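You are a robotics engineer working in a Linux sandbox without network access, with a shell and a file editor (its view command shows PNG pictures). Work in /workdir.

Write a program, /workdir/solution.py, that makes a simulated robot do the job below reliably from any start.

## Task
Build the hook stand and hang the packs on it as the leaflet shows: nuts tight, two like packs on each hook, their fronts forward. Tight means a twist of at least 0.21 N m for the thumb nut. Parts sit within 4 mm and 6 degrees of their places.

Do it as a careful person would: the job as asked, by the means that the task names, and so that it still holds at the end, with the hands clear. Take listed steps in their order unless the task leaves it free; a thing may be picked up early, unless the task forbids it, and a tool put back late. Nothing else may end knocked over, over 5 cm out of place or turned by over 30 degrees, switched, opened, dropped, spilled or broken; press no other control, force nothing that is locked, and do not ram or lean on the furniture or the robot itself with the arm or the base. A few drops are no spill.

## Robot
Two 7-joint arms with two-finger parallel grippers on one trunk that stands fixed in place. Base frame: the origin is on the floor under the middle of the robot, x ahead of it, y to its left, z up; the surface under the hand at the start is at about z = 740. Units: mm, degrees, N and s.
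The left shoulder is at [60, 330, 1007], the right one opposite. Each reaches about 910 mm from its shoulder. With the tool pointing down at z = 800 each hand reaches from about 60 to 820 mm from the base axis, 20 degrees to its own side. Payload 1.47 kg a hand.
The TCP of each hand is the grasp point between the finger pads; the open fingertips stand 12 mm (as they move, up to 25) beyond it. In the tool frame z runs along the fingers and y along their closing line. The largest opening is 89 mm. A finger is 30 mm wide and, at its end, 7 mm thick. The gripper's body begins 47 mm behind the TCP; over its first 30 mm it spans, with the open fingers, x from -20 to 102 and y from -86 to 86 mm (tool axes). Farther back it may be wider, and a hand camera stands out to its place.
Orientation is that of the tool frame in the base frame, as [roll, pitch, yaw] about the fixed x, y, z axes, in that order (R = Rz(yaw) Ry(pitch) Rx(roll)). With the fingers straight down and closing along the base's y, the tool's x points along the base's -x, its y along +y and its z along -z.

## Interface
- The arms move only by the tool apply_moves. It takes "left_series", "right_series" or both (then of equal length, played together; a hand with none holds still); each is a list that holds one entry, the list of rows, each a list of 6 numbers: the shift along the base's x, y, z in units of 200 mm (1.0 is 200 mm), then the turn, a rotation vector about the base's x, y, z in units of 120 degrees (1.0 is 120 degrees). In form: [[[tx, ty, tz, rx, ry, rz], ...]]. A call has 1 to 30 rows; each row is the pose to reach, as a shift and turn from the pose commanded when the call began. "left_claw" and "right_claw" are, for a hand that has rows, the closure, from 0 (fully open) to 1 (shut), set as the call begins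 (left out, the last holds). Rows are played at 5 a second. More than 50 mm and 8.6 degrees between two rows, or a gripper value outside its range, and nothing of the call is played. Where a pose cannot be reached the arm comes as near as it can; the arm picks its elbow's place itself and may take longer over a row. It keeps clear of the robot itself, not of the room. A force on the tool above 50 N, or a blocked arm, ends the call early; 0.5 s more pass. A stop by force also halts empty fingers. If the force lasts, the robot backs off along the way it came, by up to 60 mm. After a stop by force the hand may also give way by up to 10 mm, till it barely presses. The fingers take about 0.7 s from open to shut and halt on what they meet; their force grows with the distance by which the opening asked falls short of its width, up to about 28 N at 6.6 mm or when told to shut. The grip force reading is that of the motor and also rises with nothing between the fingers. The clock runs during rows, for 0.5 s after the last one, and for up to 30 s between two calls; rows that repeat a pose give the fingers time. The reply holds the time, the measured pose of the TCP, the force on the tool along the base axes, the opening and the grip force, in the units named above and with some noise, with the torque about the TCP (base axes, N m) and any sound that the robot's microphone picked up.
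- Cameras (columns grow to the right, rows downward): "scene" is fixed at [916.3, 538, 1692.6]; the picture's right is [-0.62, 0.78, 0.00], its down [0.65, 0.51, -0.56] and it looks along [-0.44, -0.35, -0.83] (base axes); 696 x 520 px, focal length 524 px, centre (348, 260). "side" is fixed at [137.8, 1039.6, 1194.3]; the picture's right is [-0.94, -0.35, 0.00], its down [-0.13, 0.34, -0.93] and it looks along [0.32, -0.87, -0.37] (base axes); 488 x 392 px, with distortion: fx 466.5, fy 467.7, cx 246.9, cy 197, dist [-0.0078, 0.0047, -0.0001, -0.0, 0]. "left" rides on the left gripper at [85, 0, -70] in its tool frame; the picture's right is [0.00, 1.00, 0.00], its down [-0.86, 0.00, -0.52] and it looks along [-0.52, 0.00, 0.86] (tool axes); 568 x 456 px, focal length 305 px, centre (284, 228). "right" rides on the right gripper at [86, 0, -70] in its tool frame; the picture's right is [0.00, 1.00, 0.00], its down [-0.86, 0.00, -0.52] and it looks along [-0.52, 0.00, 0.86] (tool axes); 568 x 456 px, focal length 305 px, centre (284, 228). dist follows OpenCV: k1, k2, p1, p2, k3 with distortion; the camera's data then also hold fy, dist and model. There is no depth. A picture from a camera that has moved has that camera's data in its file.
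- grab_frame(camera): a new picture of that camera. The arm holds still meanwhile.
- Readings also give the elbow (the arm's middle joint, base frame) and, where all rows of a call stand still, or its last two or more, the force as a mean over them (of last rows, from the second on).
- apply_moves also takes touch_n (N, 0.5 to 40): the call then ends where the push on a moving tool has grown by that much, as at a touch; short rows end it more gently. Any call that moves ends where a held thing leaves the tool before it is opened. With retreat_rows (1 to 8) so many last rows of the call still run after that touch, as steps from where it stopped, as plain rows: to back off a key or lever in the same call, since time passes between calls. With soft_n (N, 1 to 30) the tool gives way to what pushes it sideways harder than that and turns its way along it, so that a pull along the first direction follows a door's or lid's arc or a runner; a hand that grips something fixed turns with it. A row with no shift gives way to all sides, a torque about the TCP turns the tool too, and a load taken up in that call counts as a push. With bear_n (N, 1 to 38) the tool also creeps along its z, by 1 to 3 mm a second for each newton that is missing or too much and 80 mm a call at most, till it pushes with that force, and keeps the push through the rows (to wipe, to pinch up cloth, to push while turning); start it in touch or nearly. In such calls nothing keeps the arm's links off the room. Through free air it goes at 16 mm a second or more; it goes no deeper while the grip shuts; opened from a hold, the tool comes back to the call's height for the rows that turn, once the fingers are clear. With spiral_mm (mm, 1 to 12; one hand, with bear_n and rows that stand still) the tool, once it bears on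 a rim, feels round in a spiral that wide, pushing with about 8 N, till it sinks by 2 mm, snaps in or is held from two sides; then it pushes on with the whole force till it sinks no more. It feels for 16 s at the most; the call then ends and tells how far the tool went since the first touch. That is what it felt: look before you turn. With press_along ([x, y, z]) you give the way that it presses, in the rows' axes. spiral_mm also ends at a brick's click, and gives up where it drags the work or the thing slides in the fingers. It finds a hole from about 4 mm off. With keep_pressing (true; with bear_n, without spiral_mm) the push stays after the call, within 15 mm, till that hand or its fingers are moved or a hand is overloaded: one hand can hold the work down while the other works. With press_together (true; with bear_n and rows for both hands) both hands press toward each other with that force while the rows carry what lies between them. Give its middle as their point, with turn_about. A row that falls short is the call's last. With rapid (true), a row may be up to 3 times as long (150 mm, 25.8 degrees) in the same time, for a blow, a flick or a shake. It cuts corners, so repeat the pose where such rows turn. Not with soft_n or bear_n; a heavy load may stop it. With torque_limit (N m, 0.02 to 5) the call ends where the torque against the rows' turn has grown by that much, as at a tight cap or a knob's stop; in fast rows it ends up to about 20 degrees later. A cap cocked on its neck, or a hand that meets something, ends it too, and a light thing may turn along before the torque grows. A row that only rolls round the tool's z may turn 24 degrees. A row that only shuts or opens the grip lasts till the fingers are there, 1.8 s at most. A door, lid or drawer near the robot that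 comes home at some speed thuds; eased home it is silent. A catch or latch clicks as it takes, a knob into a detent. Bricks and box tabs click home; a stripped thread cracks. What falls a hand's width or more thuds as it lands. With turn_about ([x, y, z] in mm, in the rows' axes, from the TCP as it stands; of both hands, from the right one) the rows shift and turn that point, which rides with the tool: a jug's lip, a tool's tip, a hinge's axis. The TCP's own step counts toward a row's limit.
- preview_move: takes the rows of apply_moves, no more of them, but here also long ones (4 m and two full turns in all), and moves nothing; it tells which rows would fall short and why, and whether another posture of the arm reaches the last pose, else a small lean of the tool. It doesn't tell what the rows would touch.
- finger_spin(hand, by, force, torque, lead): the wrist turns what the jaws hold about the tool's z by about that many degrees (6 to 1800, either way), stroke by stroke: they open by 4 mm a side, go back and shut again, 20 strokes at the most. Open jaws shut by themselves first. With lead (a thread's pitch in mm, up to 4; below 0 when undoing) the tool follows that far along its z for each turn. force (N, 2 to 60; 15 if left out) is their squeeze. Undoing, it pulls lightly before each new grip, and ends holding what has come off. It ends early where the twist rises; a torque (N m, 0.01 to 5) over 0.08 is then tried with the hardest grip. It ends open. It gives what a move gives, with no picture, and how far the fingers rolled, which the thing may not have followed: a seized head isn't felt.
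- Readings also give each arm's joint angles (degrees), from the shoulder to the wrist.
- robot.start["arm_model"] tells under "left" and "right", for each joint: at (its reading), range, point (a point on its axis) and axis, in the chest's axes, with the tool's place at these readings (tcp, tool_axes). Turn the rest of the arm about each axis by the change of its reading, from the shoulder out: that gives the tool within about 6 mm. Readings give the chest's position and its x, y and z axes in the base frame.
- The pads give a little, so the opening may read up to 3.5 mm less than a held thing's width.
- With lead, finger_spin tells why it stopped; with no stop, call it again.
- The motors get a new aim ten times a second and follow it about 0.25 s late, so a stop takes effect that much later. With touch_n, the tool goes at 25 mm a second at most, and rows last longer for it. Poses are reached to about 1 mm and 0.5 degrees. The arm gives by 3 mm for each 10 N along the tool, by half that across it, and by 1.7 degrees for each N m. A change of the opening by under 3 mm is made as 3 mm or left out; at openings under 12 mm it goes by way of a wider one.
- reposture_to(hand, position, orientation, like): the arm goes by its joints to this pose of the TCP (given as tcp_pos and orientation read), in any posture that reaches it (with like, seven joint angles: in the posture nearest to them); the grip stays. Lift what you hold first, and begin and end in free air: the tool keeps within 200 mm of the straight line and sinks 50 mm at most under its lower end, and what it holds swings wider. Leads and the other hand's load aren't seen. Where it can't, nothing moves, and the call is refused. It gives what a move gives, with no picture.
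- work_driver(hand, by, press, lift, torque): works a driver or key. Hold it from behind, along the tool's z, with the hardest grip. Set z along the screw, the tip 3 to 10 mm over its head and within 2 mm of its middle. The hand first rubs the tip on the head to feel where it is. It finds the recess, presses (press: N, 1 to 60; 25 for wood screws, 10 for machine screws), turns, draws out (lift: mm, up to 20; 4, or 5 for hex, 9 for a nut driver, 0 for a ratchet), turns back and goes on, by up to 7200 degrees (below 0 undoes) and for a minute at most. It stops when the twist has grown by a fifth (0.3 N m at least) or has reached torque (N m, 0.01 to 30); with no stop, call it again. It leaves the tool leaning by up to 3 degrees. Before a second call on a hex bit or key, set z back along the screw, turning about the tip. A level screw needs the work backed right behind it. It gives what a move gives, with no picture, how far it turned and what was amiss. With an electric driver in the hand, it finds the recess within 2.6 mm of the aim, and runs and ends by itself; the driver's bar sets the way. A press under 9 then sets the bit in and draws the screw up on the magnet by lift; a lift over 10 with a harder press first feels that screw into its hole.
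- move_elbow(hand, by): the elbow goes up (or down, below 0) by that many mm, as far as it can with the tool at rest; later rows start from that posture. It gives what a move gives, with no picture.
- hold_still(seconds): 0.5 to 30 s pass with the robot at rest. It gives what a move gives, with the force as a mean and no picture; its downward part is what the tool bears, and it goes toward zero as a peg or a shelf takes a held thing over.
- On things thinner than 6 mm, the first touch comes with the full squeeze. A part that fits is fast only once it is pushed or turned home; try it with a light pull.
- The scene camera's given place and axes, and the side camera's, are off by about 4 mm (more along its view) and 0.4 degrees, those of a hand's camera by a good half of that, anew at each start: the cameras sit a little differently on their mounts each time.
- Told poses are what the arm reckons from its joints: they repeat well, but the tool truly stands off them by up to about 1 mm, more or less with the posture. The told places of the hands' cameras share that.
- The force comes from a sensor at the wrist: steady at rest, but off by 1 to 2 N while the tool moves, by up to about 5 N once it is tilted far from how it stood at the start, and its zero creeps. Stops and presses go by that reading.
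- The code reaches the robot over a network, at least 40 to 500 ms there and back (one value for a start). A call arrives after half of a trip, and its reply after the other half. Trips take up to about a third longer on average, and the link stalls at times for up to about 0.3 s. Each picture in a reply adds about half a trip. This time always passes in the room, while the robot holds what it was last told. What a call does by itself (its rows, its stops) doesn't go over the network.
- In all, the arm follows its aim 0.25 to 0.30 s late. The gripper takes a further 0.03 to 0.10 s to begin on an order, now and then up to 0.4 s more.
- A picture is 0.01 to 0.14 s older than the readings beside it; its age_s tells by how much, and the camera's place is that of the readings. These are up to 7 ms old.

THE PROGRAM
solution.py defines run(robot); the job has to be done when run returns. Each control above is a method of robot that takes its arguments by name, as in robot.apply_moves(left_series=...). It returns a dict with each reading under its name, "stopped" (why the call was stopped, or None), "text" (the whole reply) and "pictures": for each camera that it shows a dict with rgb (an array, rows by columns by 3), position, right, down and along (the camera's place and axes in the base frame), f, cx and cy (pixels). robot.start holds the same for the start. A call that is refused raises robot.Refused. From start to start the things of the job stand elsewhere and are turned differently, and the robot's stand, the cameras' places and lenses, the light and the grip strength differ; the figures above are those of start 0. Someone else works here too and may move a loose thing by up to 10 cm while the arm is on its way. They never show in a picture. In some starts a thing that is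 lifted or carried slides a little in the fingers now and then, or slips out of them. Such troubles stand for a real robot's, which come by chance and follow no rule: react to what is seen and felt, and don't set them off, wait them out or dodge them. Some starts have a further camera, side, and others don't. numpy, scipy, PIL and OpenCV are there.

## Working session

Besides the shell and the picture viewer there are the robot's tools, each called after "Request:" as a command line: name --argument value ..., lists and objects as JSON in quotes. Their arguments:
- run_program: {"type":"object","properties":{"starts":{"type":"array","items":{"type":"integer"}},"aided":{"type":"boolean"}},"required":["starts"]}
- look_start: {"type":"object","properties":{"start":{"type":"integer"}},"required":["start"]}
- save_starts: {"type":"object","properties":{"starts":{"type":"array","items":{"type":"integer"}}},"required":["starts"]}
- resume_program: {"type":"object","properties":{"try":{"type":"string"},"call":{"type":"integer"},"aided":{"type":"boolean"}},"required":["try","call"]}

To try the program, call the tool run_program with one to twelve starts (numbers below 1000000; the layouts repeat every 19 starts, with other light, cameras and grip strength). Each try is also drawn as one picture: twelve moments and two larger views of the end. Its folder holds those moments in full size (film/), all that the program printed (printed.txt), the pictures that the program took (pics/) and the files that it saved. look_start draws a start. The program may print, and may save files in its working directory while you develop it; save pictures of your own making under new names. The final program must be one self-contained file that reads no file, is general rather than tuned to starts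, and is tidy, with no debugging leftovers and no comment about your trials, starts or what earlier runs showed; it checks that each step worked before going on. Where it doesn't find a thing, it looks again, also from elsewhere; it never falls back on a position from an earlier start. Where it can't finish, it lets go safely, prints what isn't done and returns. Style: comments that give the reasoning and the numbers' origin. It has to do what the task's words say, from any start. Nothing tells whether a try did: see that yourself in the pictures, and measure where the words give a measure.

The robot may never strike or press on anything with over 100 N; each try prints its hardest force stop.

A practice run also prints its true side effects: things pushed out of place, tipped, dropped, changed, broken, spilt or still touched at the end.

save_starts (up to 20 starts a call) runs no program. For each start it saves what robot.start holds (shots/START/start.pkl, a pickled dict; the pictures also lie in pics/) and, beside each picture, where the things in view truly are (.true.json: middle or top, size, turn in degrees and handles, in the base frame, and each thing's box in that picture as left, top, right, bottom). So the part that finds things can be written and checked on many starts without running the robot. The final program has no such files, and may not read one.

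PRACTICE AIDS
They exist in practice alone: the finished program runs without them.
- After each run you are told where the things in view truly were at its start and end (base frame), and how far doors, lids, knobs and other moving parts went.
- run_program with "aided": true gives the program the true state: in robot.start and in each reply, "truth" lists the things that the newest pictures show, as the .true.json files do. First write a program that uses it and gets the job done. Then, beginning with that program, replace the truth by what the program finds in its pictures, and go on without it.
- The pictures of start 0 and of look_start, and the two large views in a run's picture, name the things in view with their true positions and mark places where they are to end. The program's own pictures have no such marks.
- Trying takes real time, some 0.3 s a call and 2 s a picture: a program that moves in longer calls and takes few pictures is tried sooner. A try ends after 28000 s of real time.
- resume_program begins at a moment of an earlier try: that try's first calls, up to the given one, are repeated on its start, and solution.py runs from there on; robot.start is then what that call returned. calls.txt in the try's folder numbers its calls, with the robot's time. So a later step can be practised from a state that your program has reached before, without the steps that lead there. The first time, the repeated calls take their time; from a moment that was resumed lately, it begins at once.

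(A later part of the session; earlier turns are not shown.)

```bash
cd /workdir && cat src/c_fit.py src/e_arm.py
```

```text
# ---------------------------------------------------------------- pictures, and fitting shapes to their edges

class Camera:
    """What has been learnt about one hand's camera: its place on the hand and its colour cast."""

    def __init__(self):
        self.mount = MOUNT.copy()
        self.white = None


class View:
    """One picture of a hand camera."""

    def __init__(self, camera, picture, tcp, opening):
        self.camera, self.rgb, self.opening = camera, picture['rgb'], opening
        self.f = picture['f']
        self.c = np.array([picture['cx'], picture['cy']]) - 0.5
        self.size = np.array(self.rgb.shape[1::-1])
        if 'dist' in picture:
            K = np.array([[self.f, 0, self.c[0]], [0, picture['fy'], self.c[1]], [0, 0, 1]])
            square = np.array([[self.f, 0, self.c[0]], [0, self.f, self.c[1]], [0, 0, 1]])
            self.rgb = cv2.undistort(self.rgb, K, np.asarray(picture['dist'], float), None, square)
        # The place is taken from the TCP, so that what is seen and where the hand goes share one error.
        axes = Rotation.from_matrix(np.c_[picture['right'], picture['down'], picture['along']]).as_matrix()
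        self.tool = pose(tcp, axes @ MOUNT[:3, :3].T)
        self.hand = hand_shape(opening)[1]
        # The root evens out the grain between dark and bright places.
        self.image = cv2.GaussianBlur(16 * np.sqrt(self.rgb.astype(np.float32) + 4), (0, 0), 0.6)
        self.maps = {}

    @property
    def T(self):
        return self.tool @ self.camera.mount

    @property
    def origin(self):
        return self.T[:3, 3]

    def project(self, P):
        q = carry(inv(self.T), P)
        return self.c + self.f * q[..., :2] / np.maximum(q[..., 2:], 1.0)

    def rays(self, uv):
        uv = np.asarray(uv, float)
        return np.concatenate([(uv - self.c) / self.f, np.ones_like(uv[..., :1])], -1) @ self.T[:3, :3].T

    def on_level(self, uv, z):
        d = self.rays(uv)
        return self.origin + d * (z - self.origin[2]) / np.minimum(d[..., 2:], -1e-3)

    def sees(self, P, others=(), border=5):
        """Which points lie in the picture, and behind neither the fingers nor the other things."""
        uv = self.project(P)
        ok = ((uv > border) & (uv < self.size - border)).all(1)
        i = np.flatnonzero(ok)
        for shape, T, grow in [(self.hand, self.tool, 1.5)] + [(s, T, 1.0) for s, T in others]:
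            hidden = shape.entry(T, self.origin, P[i] - self.origin, grow) < 1
            ok[i[hidden]] = False
            i = i[~hidden]
        return ok

    def edge_points(self, shape, T, others=()):
        """Indices of the shape's edge points that this picture shows."""
        d = unit(carry(inv(T), self.origin) - shape.P)
        a, b = (d * shape.F).sum(1), (d * shape.G).sum(1)
        i = np.flatnonzero(np.where(shape.smooth, a * b < 0, np.maximum(a, b) > 0.05))
        P = carry(T, shape.P[i])
        ok = self.sees(P, others)
        return i[ok][shape.entry(T, self.origin, P[ok] - self.origin, -0.15) >= 1]

    def find_edges(self, P, tangents, reach):
        """For each point: the normal, the offset (px) of the nearest strong edge along it, and a weight."""
        uv = self.project(P)
        t = unit(self.project(P + 0.1 * tangents) - uv)
        n = np.c_[-t[:, 1], t[:, 0]]
        s = np.arange(-reach - 1.5, reach + 1.6, 0.5)
        line = uv[:, None] + s[:, None] * n[:, None]
        profile = sum(sample(self.image, line + k * t[:, None]) for k in (-1.2, 0, 1.2)) / 3
        slope, s = norm(profile[:, 2:] - profile[:, :-2]), s[1:-1]
        inner = slope[:, 1:-1]
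        peaks = inner * (inner >= slope[:, :-2]) * (inner > slope[:, 2:]) * np.exp(-(s[1:-1] / reach) ** 2)
        j, k = peaks.argmax(1) + 1, np.arange(len(P))
        a, b, c = slope[k, j - 1], slope[k, j], slope[k, j + 1]
        # The grain makes slopes of about 3; a plain edge has more than 13.
        weight = np.clip((b - 3) / 10, 0, 1) * (peaks.max(1) > 0)
        offset = s[j] + 0.25 * (a - c) / np.minimum(a - 2 * b + c, -1e-6)
        return n, np.where(weight > 0, offset, 0), weight

    def edge_terms(self, shape, T, others, reach):
        """Visible edge points, how their offsets change as they move (px/mm), the offsets and the weights."""
        i = self.edge_points(shape, T, others)
        if len(i) < 4:
            return np.zeros((0, 3)), np.zeros((0, 3)), np.zeros(0), np.zeros(0)
        P = carry(T, shape.P[i])
        n, offset, weight = self.find_edges(P, shape.T[i] @ T[:3, :3].T, reach)
        q = carry(inv(self.T), P)
        rate = np.c_[n, -(n * q[:, :2]).sum(1) / q[:, 2]] * self.f / q[:, 2:]
        return P, rate @ self.T[:3, :3].T, offset, weight


def sample(image, uv):
    uv = np.asarray(uv, np.float32)
    return cv2.remap(image, uv[..., 0], uv[..., 1], cv2.INTER_LINEAR, borderMode=cv2.BORDER_REPLICATE)


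def jacobian(P, rate, frame):
    """Change of the edge offsets with shifts (mm) and turns (degrees) along the axes of a frame."""
    R = frame[:3, :3]
    return np.c_[rate @ R, np.radians(np.cross(P - frame[:3, 3], rate) @ R)]


def robust_step(J, offset, weight, scale, stiffness, gone):
    """Least squares that discounts stray edges, with a spring back to where the fit began."""
    x = np.zeros(J.shape[1])
    for k in (3.0, 2.0, 1.0, 1.0, 1.0):
        w = weight / (1 + ((offset - J @ x) / (k * scale)) ** 2)
        x = np.linalg.solve(J.T @ (J * w[:, None]) + np.diag(stiffness), J.T @ (w * offset) - stiffness * gone)
    return x


def moved(T, frame, x):
    R = frame[:3, :3]
    return shifted(turned(T, from_rotvec(R @ x[3:]), frame[:3, 3]), R @ x[:3])


# How far a fit is expected to shift (mm) and turn (degrees) along each axis.
ON_TABLE = (10, 10, 0.01, 0.01, 0.01, 15)
ANY_WAY = (10, 10, 5, 10, 10, 15)
IN_FINGERS = (3, 0.2, 1.5, 0.2, 5, 0.2)
COARSE, FINE = (10, 7, 5, 3, 2, 2), (4, 3, 2, 1.5)


def fit(shape, T, views, freedom=ON_TABLE, others=(), reaches=FINE, axes=np.eye(3)):
    """Moves a shape till its edges lie on those in the pictures. Gives the pose and the share of edges found."""
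    # Neighbouring edge points do not err independently, hence the firm spring.
    stiffness = 10 / np.asarray(freedom, float) ** 2
    gone, share = np.zeros(6), 0.0
    for reach in reaches:
        P, rate, offset, weight = map(np.concatenate, zip(*[v.edge_terms(shape, T, others, reach) for v in views]))
        if len(P) < 10:
            return T, 0.0
        frame = pose(carry(T, shape.middle), axes)
        J = jacobian(P, rate, frame)
        x = robust_step(J, offset, weight, reach / 4, stiffness, gone)
        T, gone = moved(T, frame, x), gone + x
        share = np.mean(np.minimum(2 * weight, 1) * (np.abs(offset - J @ x) < 0.8))
    return T, share


def calibrate(camera, views, T, others=()):
    """Finds the camera's true place on the hand, and the base's pose, from views of the base from all round."""
    stiffness = 1 / np.array([20, 20, 2, 0.01, 0.01, 10, 4, 4, 8, 0.5, 0.5, 0.5]) ** 2
    gone = np.zeros(12)
    for reach in (14, 10, 8, 6, 4, 3, 2, 2, 1.5):
        frame = pose(T[:3, 3])
        terms = [v.edge_terms(BASE, T, others, reach) for v in views]
        J = np.vstack([np.c_[jacobian(P, rate, frame), -jacobian(P, rate, v.T)] for v, (P, rate, _, _) in zip(views, terms)])
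        offset, weight = (np.concatenate([t[k] for t in terms]) for k in (2, 3))
        x = robust_step(J, offset, weight, reach / 4, stiffness * (30 if reach > 6 else 3), gone)
        T, gone = moved(T, frame, x[:6]), gone + x
        camera.mount = camera.mount @ pose(x[6:9], from_rotvec(x[9:]))
    return T, np.mean(np.minimum(2 * weight, 1) * (np.abs(offset - J @ x) < 0.8))


# ---------------------------------------------------------------- the arms

class Trouble(Exception):
    """A step did not go as planned."""


def split(R):
    """A tool orientation as a lean from straight down (a rotation vector) and a spin about the vertical."""
    axis = np.cross(-EZ, R[:, 2])
    lean = unit(axis) * angle(-EZ, R[:, 2])
    return lean, heading((from_rotvec(-lean) @ R @ DOWN)[:, 0])


def tool_axes(spin, lean=(0, 0, 0)):
    return from_rotvec(lean) @ turn(EZ, spin) @ DOWN


class Kinematics:
    """The arm's joints, from the model that the robot gives."""

    def __init__(self, model, chest):
        self.at = np.array(model['at'], float)
        self.low, self.high = np.array(model['range'], float).T
        self.points = carry(chest, model['point'])
        self.axes = unit(model['axis']) @ chest[:3, :3].T
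        self.cross = np.array([np.cross(np.eye(3), a) for a in self.axes])
        self.tool = chest @ pose(model['tcp'], Rotation.from_matrix(np.transpose(model['tool_axes'])).as_matrix())
        self.shoulder = self.points[0]
        # The first joint's reading when the arm points straight ahead is 0; it may count either way round.
        self.sense = np.sign(self.axes[0][2])

    def forward(self, q):
        """The tool's pose, and each joint's place and axis."""
        a = np.radians(q - self.at)[:, None, None]
        turns = np.eye(3) + np.sin(a) * self.cross + (1 - np.cos(a)) * (self.cross @ self.cross)
        R, p, points, axes = np.eye(3), np.zeros(3), [], []
        for Q, point, axis in zip(turns, self.points, self.axes):
            points.append(R @ point + p)
            axes.append(R @ axis)
            R = R @ Q
            p = points[-1] - R @ point
        return pose(p, R) @ self.tool, np.array(points), np.array(axes)

    def azimuth(self, p):
        return heading(p - self.shoulder)

    def settle(self, T, q):
        """Joint angles near q that reach T with the elbow as upright as may be, or None."""
        q = np.array(q, float)
        for k in range(40):
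            now, points, axes = self.forward(q)
            error = np.r_[(T[:3, 3] - now[:3, 3]) / 300, np.radians(rotvec(T[:3, :3] @ now[:3, :3].T))]
            if norm(error) < 1e-3:
                q[[4, 6]] = wrap(q[[4, 6]])
                return q
            J = np.c_[np.cross(axes, now[:3, 3] - points) / 300, axes].T
            J[:, 2] *= 0.2
            step = J.T @ np.linalg.solve(J @ J.T + (1e-4 + 0.02 * norm(error)) * np.eye(6), error)
            step[2] *= 0.2
            q += np.degrees(step) * min(1.0, 0.5 / np.abs(step).max())
            q[3] = max(q[3], 30.0)
        return None

    def solve(self, T, margin=8.0):
        """An elbow-up posture for the tool pose that keeps off the joints' ends and the stretched arm, or None."""
        wrist = T[:3, 3] - 247 * T[:3, 2]
        if not 200 < norm(wrist - self.shoulder) < 725:
            return None
        a = self.azimuth(wrist)
        q = self.settle(T, (self.sense * a, 10, 0, 110, 0, 60, self.last_joint(a, split(T[:3, :3])[1])))
        if q is None or q[3] < 40 or np.any(q < self.low + margin) or np.any(q > self.high - margin):
            return None
        return q

    def last_joint(self, azimuth, spin):
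        """The last joint is at its end when the camera's side of the hand faces the shoulder."""
        return self.sense * wrap(azimuth - spin - 180)


class Arm:
    def __init__(self, robot, name):
        self.robot, self.name = robot, name
        self.side = 1 if name == 'left' else -1
        start = robot.start
        self.joints = Kinematics(start['arm_model'][name], pose(start['chest position'], np.transpose(start['chest axes'])))
        self.camera = Camera()
        self.read(start)
        self.aim = self.T.copy()

    def read(self, reply):
        n = self.name
        self.T = pose(reply[n + '_tcp_pos'], Rotation.from_euler('xyz', reply[n + '_orientation'], degrees=True).as_matrix())
        self.q = np.array(reply[n + '_joint angles'], float)
        self.opening = reply[n + '_opening']
        self.force = np.array(reply[n + '_wrist_force'], float)
        self.stopped, self.text = reply['stopped'], reply['text']

    def call(self, tool, **arguments):
        """Any tool that moves this arm by itself."""
        self.read(getattr(self.robot, tool)(hand=self.name, **arguments))
        self.aim = self.T.copy()

    def rows(self, poses):
        return [np.r_[(T[:3, 3] - self.aim[:3, 3]) / 200, rotvec(T[:3, :3] @ self.aim[:3, :3].T) / 120].tolist() for T in poses]

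    def play(self, poses, opening=None, **options):
        """One call of apply_moves through these poses."""
        if opening is not None:
            options[self.name + '_claw'] = float(np.clip(1 - opening / OPEN, 0, 1))
        self.read(self.robot.apply_moves(**{self.name + '_series': [self.rows(poses)]}, **options))
        feeling = any(k in options for k in ('bear_n', 'soft_n', 'spiral_mm'))
        distance, twist = apart(self.T, poses[-1])
        arrived = not self.stopped and distance < 3 and twist < 2
        self.aim = poses[-1].copy() if arrived and not feeling else self.T.copy()
        return arrived

    def steps(self, targets, pace):
        """Straight lines through the targets, cut into rows that the robot accepts."""
        poses, A = [], self.aim
        for B in targets:
            distance, twist = apart(A, B)
            n = int(max(1, np.ceil(distance / pace), np.ceil(twist / 8.0)))
            v = rotvec(B[:3, :3] @ A[:3, :3].T)
            poses += [pose(A[:3, 3] + (B[:3, 3] - A[:3, 3]) * s, from_rotvec(v * s) @ A[:3, :3]) for s in np.arange(1, n + 1) / n]
            A = B
        return poses

    def move(self, *targets, pace=40.0, opening=None, **options):
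        """Goes straight to each target in turn, pace mm a row. Tells whether it got there."""
        poses = self.steps(targets, pace)
        poses.append(poses[-1])
        # Rows are turns from the call's first pose, so a call must stay short of half a turn.
        for i in range(0, len(poses), 20):
            if not self.play(poses[i:i + 20], opening, **options):
                return False
            opening = None
        return True

    def grip(self, opening):
        self.play([self.aim] * 2, opening)

    def sweep(self, goal, q):
        """Poses on a straight way to the goal, spinning the way round that leaves the last joint room."""
        (lean0, spin0), (lean1, spin1) = split(self.aim[:3, :3]), split(goal[:3, :3])
        k = self.joints
        wanted = wrap(k.azimuth(goal[:3, 3]) - k.azimuth(self.aim[:3, 3])) - k.sense * (q[6] - self.q[6])
        spin = wanted + wrap(spin1 - spin0 - wanted)
        a, b = self.aim[:3, 3], goal[:3, 3]
        n = int(max(1, np.ceil(norm(b - a) / 44), np.ceil(np.hypot(spin, norm(lean1 - lean0)) / 7.5)))
        return [pose(a + (b - a) * s, tool_axes(spin0 + spin * s, lean0 + (lean1 - lean0) * s)) for s in np.arange(1, n + 1) / n]

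    def reposture(self, T, q):
        try:
            self.call('reposture_to', position=T[:3, 3].tolist(), like=q.tolist(),
                      orientation=Rotation.from_matrix(T[:3, :3]).as_euler('xyz', degrees=True).tolist())
        except self.robot.Refused:
            return False
        return apart(self.T, T)[0] < 5

    def look(self):
        picture = self.robot.grab_frame(camera=self.name)['pictures'][self.name]
        return View(self.camera, picture, self.T[:3, 3], self.opening)
```

```bash
cd /workdir && cat dev/build.sh dev/xcommon.py dev/x1.py dev/x2.py dev/vw.py dev/sheet.py
```

```text
#!/bin/bash
# build.sh [extra files]: library + extras -> solution.py
cd /workdir; cat src/[a-e]_*.py > dev/lib.py; cat dev/lib.py "$@" > solution.py

import pickle
def fmt(T): return f"{T[:3,3].round(2)} yaw {yaw_of(T):.2f} rv {split(T[:3,:3]@DOWN)[0][:2].round(2)}"
LOG=[]
def setup(robot):
    L,R=Arm(robot,'left'),Arm(robot,'right')
    L.camera.mount=MOUNT@pose([-0.96,1.88,-8.48],from_rotvec([-0.27,-0.06,-0.1]))
    R.camera.mount=MOUNT@pose([0.57,1.84,-4.74],from_rotvec([-0.01,0.15,-0.09]))
    return L,R
def travel(A,T,z=1010):
    q=A.joints.solve(T,0)
    up=shifted(A.aim,EZ*max(0,z-A.aim[2,3])); hi=shifted(T,EZ*max(0,z-T[2,3]))
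    A.move(up); ok=A.move(*A.sweep(hi,q),T,pace=48)
    if not ok: print('travel short',A.stopped,apart(A.T,T),A.q)
def lookpose(p,d,spin,back=0):
    R=turn(EZ,spin)@turn(EY,back)@DOWN; C=pose(R=R)@MOUNT
    return pose(np.array(p)-C[:3,2]*d-C[:3,3],R)
def snap(A,tag):
    v=A.look(); LOG.append((tag,A.name,v.rgb,v.tool,v.opening)); return v
def looks(A,p,d,spins,tag,z=0):
    vs=[]
    for k,s in enumerate(spins):
        travel(A,lookpose(p,d,s),z if k==0 else 0); vs.append(snap(A,tag))
    return vs
def say(A,t): print(t,'|',A.stopped,A.T[:3,3].round(2),'F',A.force,'op',A.opening,'|',[l for l in A.text.split('\n') if not l.startswith(('left_','right_','chest','t:','left joints','right joints'))])
def inhand(A,shape,G,tag):
    v=snap(A,tag); T,s=fit(shape,v.tool@inv(G),[v],IN_FINGERS,axes=v.tool[:3,:3]); G2=inv(T)@v.tool; D=inv(G2)@G
    print(' inhand',tag,round(s,2),D[:3,3].round(2),rotvec(D[:3,:3]).round(2)); return G2
def run(robot):
    L,R=setup(robot)
    travel(R,pose((330,-520,1050),tool_axes(20)))
    T=pose((450,300,1050),tool_axes(60)); print(L.reposture(T,L.joints.solve(T)))
    B=flat_pose(447.7,38,740,-94.24); posts=[]
    for y,sx in((380,146),(450,-146)):
        vs=looks(L,(555,y,860),200,(90,0),'post',1010)
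        P,s=fit(POST,flat_pose(555,y,748,-90),vs,(3,3,1,2,2,5)); print('post',fmt(P),s)
        G=pose((0,0,122.5),tool_axes(180))
        travel(L,shifted(P@G,EZ*70),0); L.grip(36); L.move(P@G,pace=25); say(L,'down'); L.grip(0); say(L,'grip')
        L.move(shifted(L.aim,EZ*60),pace=15); say(L,'lift')
        S=B@pose((sx,45,PLATE))
        travel(L,shifted(S@G,EZ*60),1000); G=inhand(L,POST,G,'postheld')
        L.move(shifted(S@G,EZ*37),pace=20); say(L,'above'); L.move(shifted(S@G,EZ*-3),pace=4,touch_n=8); say(L,'in'); print(' depth',(L.T@inv(G))[2,3]-S[2,3])
        L.play([L.aim]*8,bear_n=20); say(L,'bear'); print(' depth',(L.T@inv(G))[2,3]-S[2,3])
        L.grip(36); L.move(shifted(L.aim,EZ*70))
        L.grip(89)
        vs=looks(L,S[:3,3]+EZ*110,200,(0,90),'postin')
        P,s=fit(POST,S,vs,(3,3,1,2,2,5)); print('post in',fmt(inv(B)@P),s,carry(inv(B)@P,(0,0,159))); posts.append(P)
        B2,s=fit(BASE,B,vs); print('base',fmt(B2),s)
    vs=looks(L,(303,8,750),260,(0,90),'bar',1010)
    Q,s=fit(BAR,flat_pose(303.8,8.7,740,-97.4),vs); print('bar',fmt(Q),s)
    G=pose((0,0,28),tool_axes(180))
    travel(L,shifted(Q@G,EZ*70),0); L.grip(36); L.move(Q@G,pace=25); say(L,'down'); L.grip(0); say(L,'grip')
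    L.move(shifted(L.aim,EZ*60),pace=15); say(L,'lift')
    a,b=[carry(P,(0,0,159)) for P in posts]; m=(a+b)/2; print('studs',a,b,norm(a-b))
    S=flat_pose(m[0],m[1],740+PLATE+127.5,heading(a-b))
    travel(L,shifted(S@G,EZ*60),1000); G=inhand(L,BAR,G,'barheld')
    L.move(shifted(S@G,EZ*37),pace=20); say(L,'above'); L.move(shifted(S@G,EZ*-3),pace=4,touch_n=8); say(L,'in'); print(' depth',(L.T@inv(G))[2,3]-S[2,3])
    if (L.T@inv(G))[2,3]-S[2,3]>3:
        L.play([L.aim]*8,bear_n=12,spiral_mm=3); say(L,'bear'); print(' depth',(L.T@inv(G))[2,3]-S[2,3])
    L.grip(36); L.move(shifted(L.aim,EZ*70)); L.grip(89)
    vs=looks(L,S[:3,3],260,(90,0),'baron')
    Q,s=fit(BAR,S,vs,ANY_WAY); print('bar on',fmt(inv(B)@Q),s)
    for (x,y),sx in(((469.4,525),-146),((632,325.5),146)):
        vs=looks(L,(x,y,750),250,(0,60),'nut',1010)
        N,s=fit(NUT,flat_pose(x,y,740,0),vs,(10,10,.01,.01,.01,.01),reaches=COARSE); print('nut',fmt(N),s)
        G=pose((0,0,29),tool_axes(60))
        travel(L,shifted(N@G,EZ*70),0); L.grip(44); L.move(N@G,pace=25); say(L,'down'); L.grip(0); say(L,'grip')
        L.move(shifted(L.aim,EZ*60),pace=15); say(L,'lift')
        S=pose(carry(Q,(sx,0,20)))
        travel(L,shifted(S@G,EZ*40),1000); G2=inhand(L,NUT,G,'nutheld')
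        L.move(shifted(S@G,EZ*17),pace=20); say(L,'above'); L.move(shifted(S@G,EZ*-1),pace=3,touch_n=4); say(L,'in'); print(' depth',(L.T@inv(G))[2,3]-S[2,3])
        snap(L,'nuton')
        for k in range(4):
            L.call('finger_spin',by=1800,lead=1.0,torque=0.3); say(L,'spin'); print(L.q, robot.hold_still(seconds=.5)['t'])
            snap(L,'spun')
            if 'twist' in L.text or 'torque ' in L.text or L.stopped: break
        L.grip(44); L.move(shifted(L.aim,EZ*70)); L.grip(89)
        vs=looks(L,S[:3,3],200,(0,90),'nutdone')
        N,s=fit(NUT,S,vs,(3,3,5,.01,.01,.01),reaches=COARSE); print('nut on',fmt(inv(S)@N),s)
        B2,s=fit(BASE,B,vs,reaches=COARSE); print('base',fmt(B2),s)
    pickle.dump(LOG,open('log.pkl','wb'))
SURVEY=[(330,150,0),(560,150,10),(650,330,80),(400,350,90),(670,350,180),(450,400,180),(400,450,270),(680,350,270),(620,80,270),(400,80,270)]
def run(robot):
    import time
    L,R=Arm(robot,'left'),Arm(robot,'right'); t0=time.time()
    truth={}
    def goto(A,T):
        q=A.joints.solve(T)
        if q is None: print('no ik',T[:3,3]); return False
        ok=A.move(*A.sweep(T,q),pace=48)
        if not ok: print('short',A.name,T[:3,3].round(),np.round(apart(A.T,T),1),A.q.round(),q.round())
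        return True
    def shot(A,tag):
        r=robot.grab_frame(camera=A.name)
        for t in r['truth']: truth[(t['name'],tuple(t['centre']))]=t
        LOG.append(dict(tag=tag,hand=A.name,pic=r['pictures'][A.name],tcp=A.T[:3,3].copy(),opening=A.opening,q=A.q.copy()))
    def park(A): return pose((300,A.side*560,1080),tool_axes(A.side*100))
    T=park(L); print('rep',L.reposture(T,L.joints.solve(T)))
    for A in (R,L):
        for k,(x,y,s) in enumerate(SURVEY):
            T=pose((x,A.side*(y+(50 if A is R else 0)),1040),tool_axes(A.side*s))
            if k==0: print('rep',A.reposture(T,A.joints.solve(T)))
            else: goto(A,T)
            shot(A,'survey')
        b=[t for t in truth.values() if 'base' in t['name']][0]; c=np.r_[b['centre'][:2],750]
        for s,back,d in ((250,0,270),(170,15,260),(90,25,250),(20,-15,260)):
            if goto(A,lookpose(c,d,A.side*s,back)): shot(A,'cal')
        if A is L:
            for t in list(truth.values()):
                if 'hook' in t['name'] and 'base' not in t['name'] and (t['tilt'] or t['centre'][2] not in (756,764)):
                    for s in (70,160,250):
                        if goto(A,lookpose(np.array(t['centre']),290,s)): shot(A,'odd')
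        else: goto(A,park(A))
    print(time.time()-t0)
    pickle.dump(dict(log=LOG,truth=list(truth.values()),start={k:v for k,v in robot.start.items() if k!='pictures'}),open('survey.pkl','wb'))
import cv2,numpy as np,pickle
def gam(im,g=0.6): return (255*(im/255.)**g).astype(np.uint8)
def proj(pic,P):
    d=np.asarray(P,float)-pic['position']; z=d@pic['along']
    return np.stack([pic['cx']+pic['f']*(d@pic['right'])/z,pic['cy']+pic['f']*(d@pic['down'])/z],-1)
def tile(ims,cols,out='/tmp/a.png'):
    h=max(i.shape[0] for i in ims); w=max(i.shape[1] for i in ims)
    ims=[cv2.copyMakeBorder(i,0,h-i.shape[0],0,w-i.shape[1],0) for i in ims]
    while len(ims)%cols: ims.append(ims[0]*0)
    cv2.imwrite(out,np.vstack([np.hstack(ims[i:i+cols]) for i in range(0,len(ims),cols)])[:,:,::-1])
def crop(pic,c,half,sc,label='',g=0.55,rot=True):
    u,v=c
    M=np.array([[sc,0,-sc*(u-half)],[0,sc,-sc*(v-half)]],float)
    im=cv2.warpAffine(gam(pic['rgb'],g),M,(int(2*half*sc),int(2*half*sc)),flags=cv2.INTER_CUBIC)
    if rot: im=im[::-1,::-1].copy()
    cv2.putText(im,label,(4,16),0,.5,(255,255,0),1)
    return im
import cv2,numpy as np,sys,glob
# sheet.py out cols scale [r] files...
out=sys.argv[1]; cols=int(sys.argv[2]); sc=float(sys.argv[3]); fs=sys.argv[4:]
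rot=False
if fs[0]=='r': rot=True; fs=fs[1:]
ims=[]
for f in fs:
    im=cv2.imread(f); im=(255*(im/255.)**0.7).astype(np.uint8)
    if rot: im=im[::-1,::-1].copy()
    im=cv2.resize(im,None,fx=sc,fy=sc,interpolation=cv2.INTER_CUBIC if sc>1 else cv2.INTER_AREA)
    cv2.putText(im,f.split('/')[-1][:-4],(5,18),0,.55,(0,255,255),1); ims.append(im)
h=max(i.shape[0] for i in ims); w=max(i.shape[1] for i in ims)
ims=[cv2.copyMakeBorder(i,0,h-i.shape[0],0,w-i.shape[1],0) for i in ims]
while len(ims)%cols: ims.append(ims[0]*0)
cv2.imwrite(out,np.vstack([np.hstack(ims[i:i+cols]) for i in range(0,len(ims),cols)]))
```

```bash
cd /workdir && ls runs runs/009_start0 runs/009_start0/pics | head -90; cat shots/0/pics/*scene*.true.json | head -60; ls shots/0 shots/0/pics
```

```text
runs:
002_start1
003_start0
004_start0
005_start0
006_start0
007_start0
008_start13
008_start8
008_start9
009_start0
009_start1
009_start12
009_start14
009_start16
009_start17
009_start18
009_start2
009_start3
009_start4
009_start6

runs/009_start0:
calls.txt
film
film.png
pics
printed.txt
solution.py
survey.pkl

runs/009_start0/pics:
000_left.json
000_left.png
000_right.json
000_right.png
000_scene.json
000_scene.png
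000_side.json
000_side.png
004_right.json
004_right.png
006_right.json
006_right.png
009_right.json
009_right.png
011_right.json
011_right.png
014_right.json
014_right.png
016_right.json
016_right.png
019_right.json
019_right.png
021_right.json
021_right.png
024_right.json
024_right.png
026_right.json
026_right.png
029_right.json
029_right.png
031_right.json
031_right.png
034_right.json
034_right.png
036_right.json
036_right.png
040_left.json
040_left.png
042_left.json
042_left.png
045_left.json
045_left.png
047_left.json
047_left.png
050_left.json
050_left.png
052_left.json
052_left.png
055_left.json
055_left.png
057_left.json
057_left.png
060_left.json
060_left.png
062_left.json
062_left.png
064_left.json
064_left.png
{"time_s": 0.0, "things": [{"name": "hook stand base", "centre": [447.0, 38.0, 759.0], "size": [324.0, 140.0, 39.0], "yaw": -94.0, "tilt": 0, "foot_top_z": [740.0, 779.0], "box": [232, 193, 380, 311]}, {"name": "square post", "centre": [555.0, 450.0, 827.0], "size": [16.0, 16.0, 159.0], "yaw": -90.0, "tilt": 0, "foot_top_z": [748.0, 907.0], "box": [430, 360, 452, 398]}, {"name": "square post", "centre": [555.0, 380.0, 827.0], "size": [16.0, 16.0, 159.0], "yaw": -90.0, "tilt": 0, "foot_top_z": [748.0, 907.0], "box": [399, 335, 416, 375]}, {"name": "crossbar", "centre": [303.0, 8.0, 752.0], "size": [308.0, 16.0, 24.0], "yaw": 83.0, "tilt": 0, "foot_top_z": [740.0, 764.0], "box": [289, 162, 385, 243]}, {"name": "saddle hook", "centre": [393.0, 506.0, 756.0], "size": [20.0, 95.0, 32.0], "yaw": 62.0, "tilt": 0, "foot_top_z": [740.0, 772.0], "box": [485, 332, 531, 359]}, {"name": "hair tie pack", "centre": [525.0, -310.0, 789.0], "size": [52.0, 22.0, 98.0], "yaw": -88.0, "tilt": 0, "foot_top_z": [740.0, 838.0], "box": [153, 163, 184, 201]}, {"name": "hair tie pack",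 "centre": [579.0, -237.0, 789.0], "size": [52.0, 22.0, 98.0], "yaw": -169.0, "tilt": 0, "foot_top_z": [740.0, 838.0], "box": [156, 191, 186, 234]}, {"name": "saddle hook", "centre": [275.0, 373.0, 787.0], "size": [20.0, 95.0, 32.0], "yaw": 128.0, "tilt": 90, "foot_top_z": [740.0, 835.0], "box": [470, 252, 486, 282]}, {"name": "hair clip pack", "centre": [408.0, -336.0, 789.0], "size": [52.0, 22.0, 98.0], "yaw": -56.0, "tilt": 0, "foot_top_z": [740.0, 838.0], "box": [184, 133, 213, 167]}, {"name": "hair clip pack", "centre": [305.0, -235.0, 789.0], "size": [52.0, 22.0, 98.0], "yaw": -17.0, "tilt": 0, "foot_top_z": [740.0, 838.0], "box": [244, 126, 271, 164]}, {"name": "saddle hook", "centre": [615.0, 546.0, 756.0], "size": [20.0, 95.0, 32.0], "yaw": -179.0, "tilt": 0, "foot_top_z": [740.0, 772.0], "box": [435, 432, 487, 473]}, {"name": "shower cap pack", "centre": [380.0, -403.0, 789.0], "size": [52.0, 22.0, 98.0], "yaw": 156.0, "tilt": 0, "foot_top_z": [740.0, 838.0], "box": [174, 113, 199, 151]}, {"name": "shower cap pack", "centre": [618.0, 102.0, 789.0], "size": [52.0, 22.0, 98.0], "yaw": -51.0, "tilt": 0, "foot_top_z": [740.0, 838.0], "box": [255, 293, 286, 323]}, {"name": "saddle hook", "centre": [341.0, 254.0, 756.0], "size": [20.0, 95.0, 32.0], "yaw": 88.0, "tilt": 0, "foot_top_z": [740.0, 772.0], "box": [399, 243, 430, 278]}, {"name": "hair net pack", "centre": [657.0, -403.0, 789.0], "size": [52.0, 22.0, 98.0], "yaw": 173.0, "tilt": 0, "foot_top_z": [740.0, 838.0], "box": [78, 178, 115, 219]}, {"name": "hair net pack", "centre": [448.0, -199.0, 789.0], "size": [52.0, 22.0, 98.0], "yaw": -28.0, "tilt": 0, "foot_top_z": [740.0, 838.0], "box": [211, 167, 240, 205]}]}shots/0:
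pics
start.pkl

shots/0/pics:
000_left.json
000_left.png
000_left.true.json
000_right.json
000_right.png
000_right.true.json
000_scene.json
000_scene.png
000_scene.true.json
000_side.json
000_side.png
000_side.true.json
```

View /workdir/start0/pics/000_scene.png

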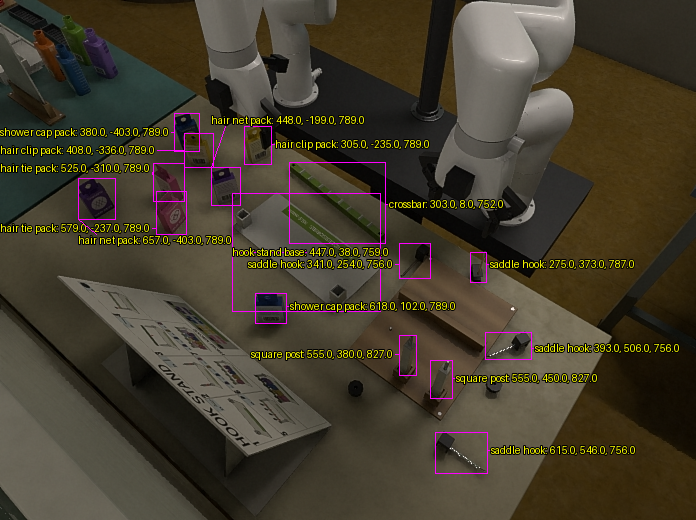

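```bash
cd /workdir && python3 dev/sheet.py /tmp/a.png 4 0.7 $(ls runs/009_start0/pics/0[0-2]*_right.png | tail -n +2 | head -10) $(ls runs/009_start0/pics/0[4-6]*_left.png | head -10); python3 - <<'E'
import json,glob
for s in range(19):
    th={}
    for f in glob.glob(f'/workdir/shots/{s}/pics/*.true.json'):
        for t in json.load(open(f))['things']: th[(t['name'],tuple(t['centre']))]=t
    def g(n): return [t for t in th.values() if n in t['name']]
    print(s,'base',[(int(t['centre'][0]),int(t['centre'][1]),int(t['yaw'])) for t in g('base')],'bar',[(int(t['centre'][0]),int(t['centre'][1]),int(t['centre'][2]),int(t['yaw'])) for t in g('crossbar')],'posts',[(int(t['centre'][0]),int(t['centre'][1])) for t in g('post')], 'np',len(g('pack')),'hooks',[(*map(int,t['centre']),int(t['yaw']),int(t['tilt'])) for t in g('saddle')])
E
```

```text
0 base [(447, 38, -94)] bar [(303, 8, 752, 83)] posts [(555, 450), (555, 380)] np 8 hooks [(393, 506, 756, 62, 0), (275, 373, 787, 128, 90), (615, 546, 756, -179, 0), (341, 254, 756, 88, 0)]
1 base [(566, -35, -92)] bar [(330, -95, 752, -94)] posts [(605, 350), (605, 280)] np 8 hooks [(671, 157, 756, 171, 0), (548, 444, 756, -178, 0), (730, 328, 756, 101, 0), (409, 260, 764, -145, 0)]
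2 base [(529, -79, -87)] bar [(390, -137, 752, -88)] posts [(605, 300), (605, 230)] np 8 hooks [(484, 178, 764, -130, 0), (331, -13, 756, 176, 0), (701, 213, 756, 82, 0), (585, 413, 756, -140, 0)]
3 base [(430, -61, -93)] bar [(318, -61, 752, -91)] posts [(555, 350), (555, 280)] np 8 hooks [(276, 31, 756, -6, 0), (325, 183, 764, 23, 0), (604, 13, 756, 86, 0), (523, 413, 756, -90, 0)]
4 base [(615, -40, -90)] bar [(517, -2, 752, -91)] posts [(705, 350), (705, 280)] np 8 hooks [(647, 425, 756, 136, 0), (409, 289, 756, -147, 0), (733, 99, 756, -8, 0), (754, -32, 756, 81, 0)]
5 base [(462, 30, -89)] bar [(340, -48, 752, -85)] posts [(555, 400), (555, 330)] np 8 hooks [(440, 403, 764, -115, 0), (397, 303, 764, 103, 0), (260, 232, 756, -174, 0), (524, 507, 756, -125, 0)]
6 base [(468, -75, -93)] bar [(365, -44, 752, -91)] posts [(555, 300), (555, 230)] np 8 hooks [(632, 128, 756, -40, 0), (300, 332, 764, -163, 0), (384, 200, 772, -90, 2), (269, 182, 756, -10, 0)]
7 base [(544, -77, -86)] bar [(407, -91, 752, -80)] posts [(655, 300), (655, 230)] np 8 hooks [(734, 260, 756, 80, 0), (455, 177, 764, 15, 0), (672, 391, 756, -152, 0), (732, 100, 756, 177, 0)]
8 base [(438, -18, -91)] bar [(256, 78, 752, -76)] posts [(505, 350), (505, 280)] np 8 hooks [(426, 262, 764, 115, 0), (318, 328, 764, -134, 0), (428, 364, 764, 5, 10), (556, -31, 756, -4, 0)]
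9 base [(585, -105, 65)] bar [(410, -82, 752, -90)] posts [(655, 300), (655, 230)] np 8 hooks [(516, 330, 764, 95, 0), (391, 271, 764, -34, 0), (743, 200, 756, -15, 0), (463, 112, 758, -104, 3)]
10 base [(515, -90, -90)] bar [(364, -75, 752, 104)] posts [(605, 300), (605, 230)] np 8 hooks [(493, 405, 756, -105, 0), (438, 213, 764, 27, 0), (705, 216, 756, -180, 0), (647, -91, 756, 89, 0)]
11 base [(465, -40, -90)] bar [(277, -85, 752, 83)] posts [(555, 350), (555, 280)] np 8 hooks [(330, 141, 756, 94, 0), (354, 19, 756, 158, 0), (477, 255, 764, -115, 0), (586, 91, 756, 166, 0)]
12 base [(696, -66, 110)] bar [(419, 35, 752, -95)] posts [(705, 300), (705, 230)] np 8 hooks [(780, 264, 756, 18, 0), (605, 228, 764, -147, 0), (492, 274, 764, -178, 0), (514, -119, 756, -140, 0)]
13 base [(600, -59, -91)] bar [(441, 31, 752, -94)] posts [(655, 400), (655, 330)] np 8 hooks [(422, 483, 750, 91, 90), (643, 190, 756, -105, 0), (677, 272, 764, 86, 0), (571, 315, 764, 18, 0)]
14 base [(441, -22, -90)] bar [(304, -202, 752, -75)] posts [(555, 350), (555, 280)] np 8 hooks [(263, 194, 750, -130, 90), (466, 324, 764, -142, 0), (383, 431, 756, -133, 0), (604, 400, 756, -97, 0)]
15 base [(444, -77, -90)] bar [(313, -74, 752, 89)] posts [(555, 300), (555, 230)] np 8 hooks [(439, 141, 764, -120, 0), (639, 224, 756, 12, 0), (476, 298, 764, 93, 0), (617, 375, 756, 75, 0)]
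16 base [(561, -20, -87)] bar [(384, -34, 752, 76)] posts [(605, 400), (605, 330)] np 8 hooks [(521, 234, 764, -62, 0), (634, 467, 756, 55, 0), (481, 311, 764, 87, 0), (521, 434, 764, -156, 0)]
17 base [(507, -70, 1)] bar [(296, 47, 752, 102)] posts [(555, 400), (555, 330)] np 8 hooks [(608, 504, 756, 143, 0), (433, 432, 764, 90, 0), (412, 182, 756, -118, 0), (323, 310, 764, 12, 0)]
18 base [(553, -72, 131)] bar [(365, -90, 752, -90)] posts [(605, 300), (605, 230)] np 8 hooks [(450, 274, 764, 102, 0), (305, 35, 756, -154, 0), (616, 170, 764, 63, 0), (569, 384, 756, 59, 0)]
```

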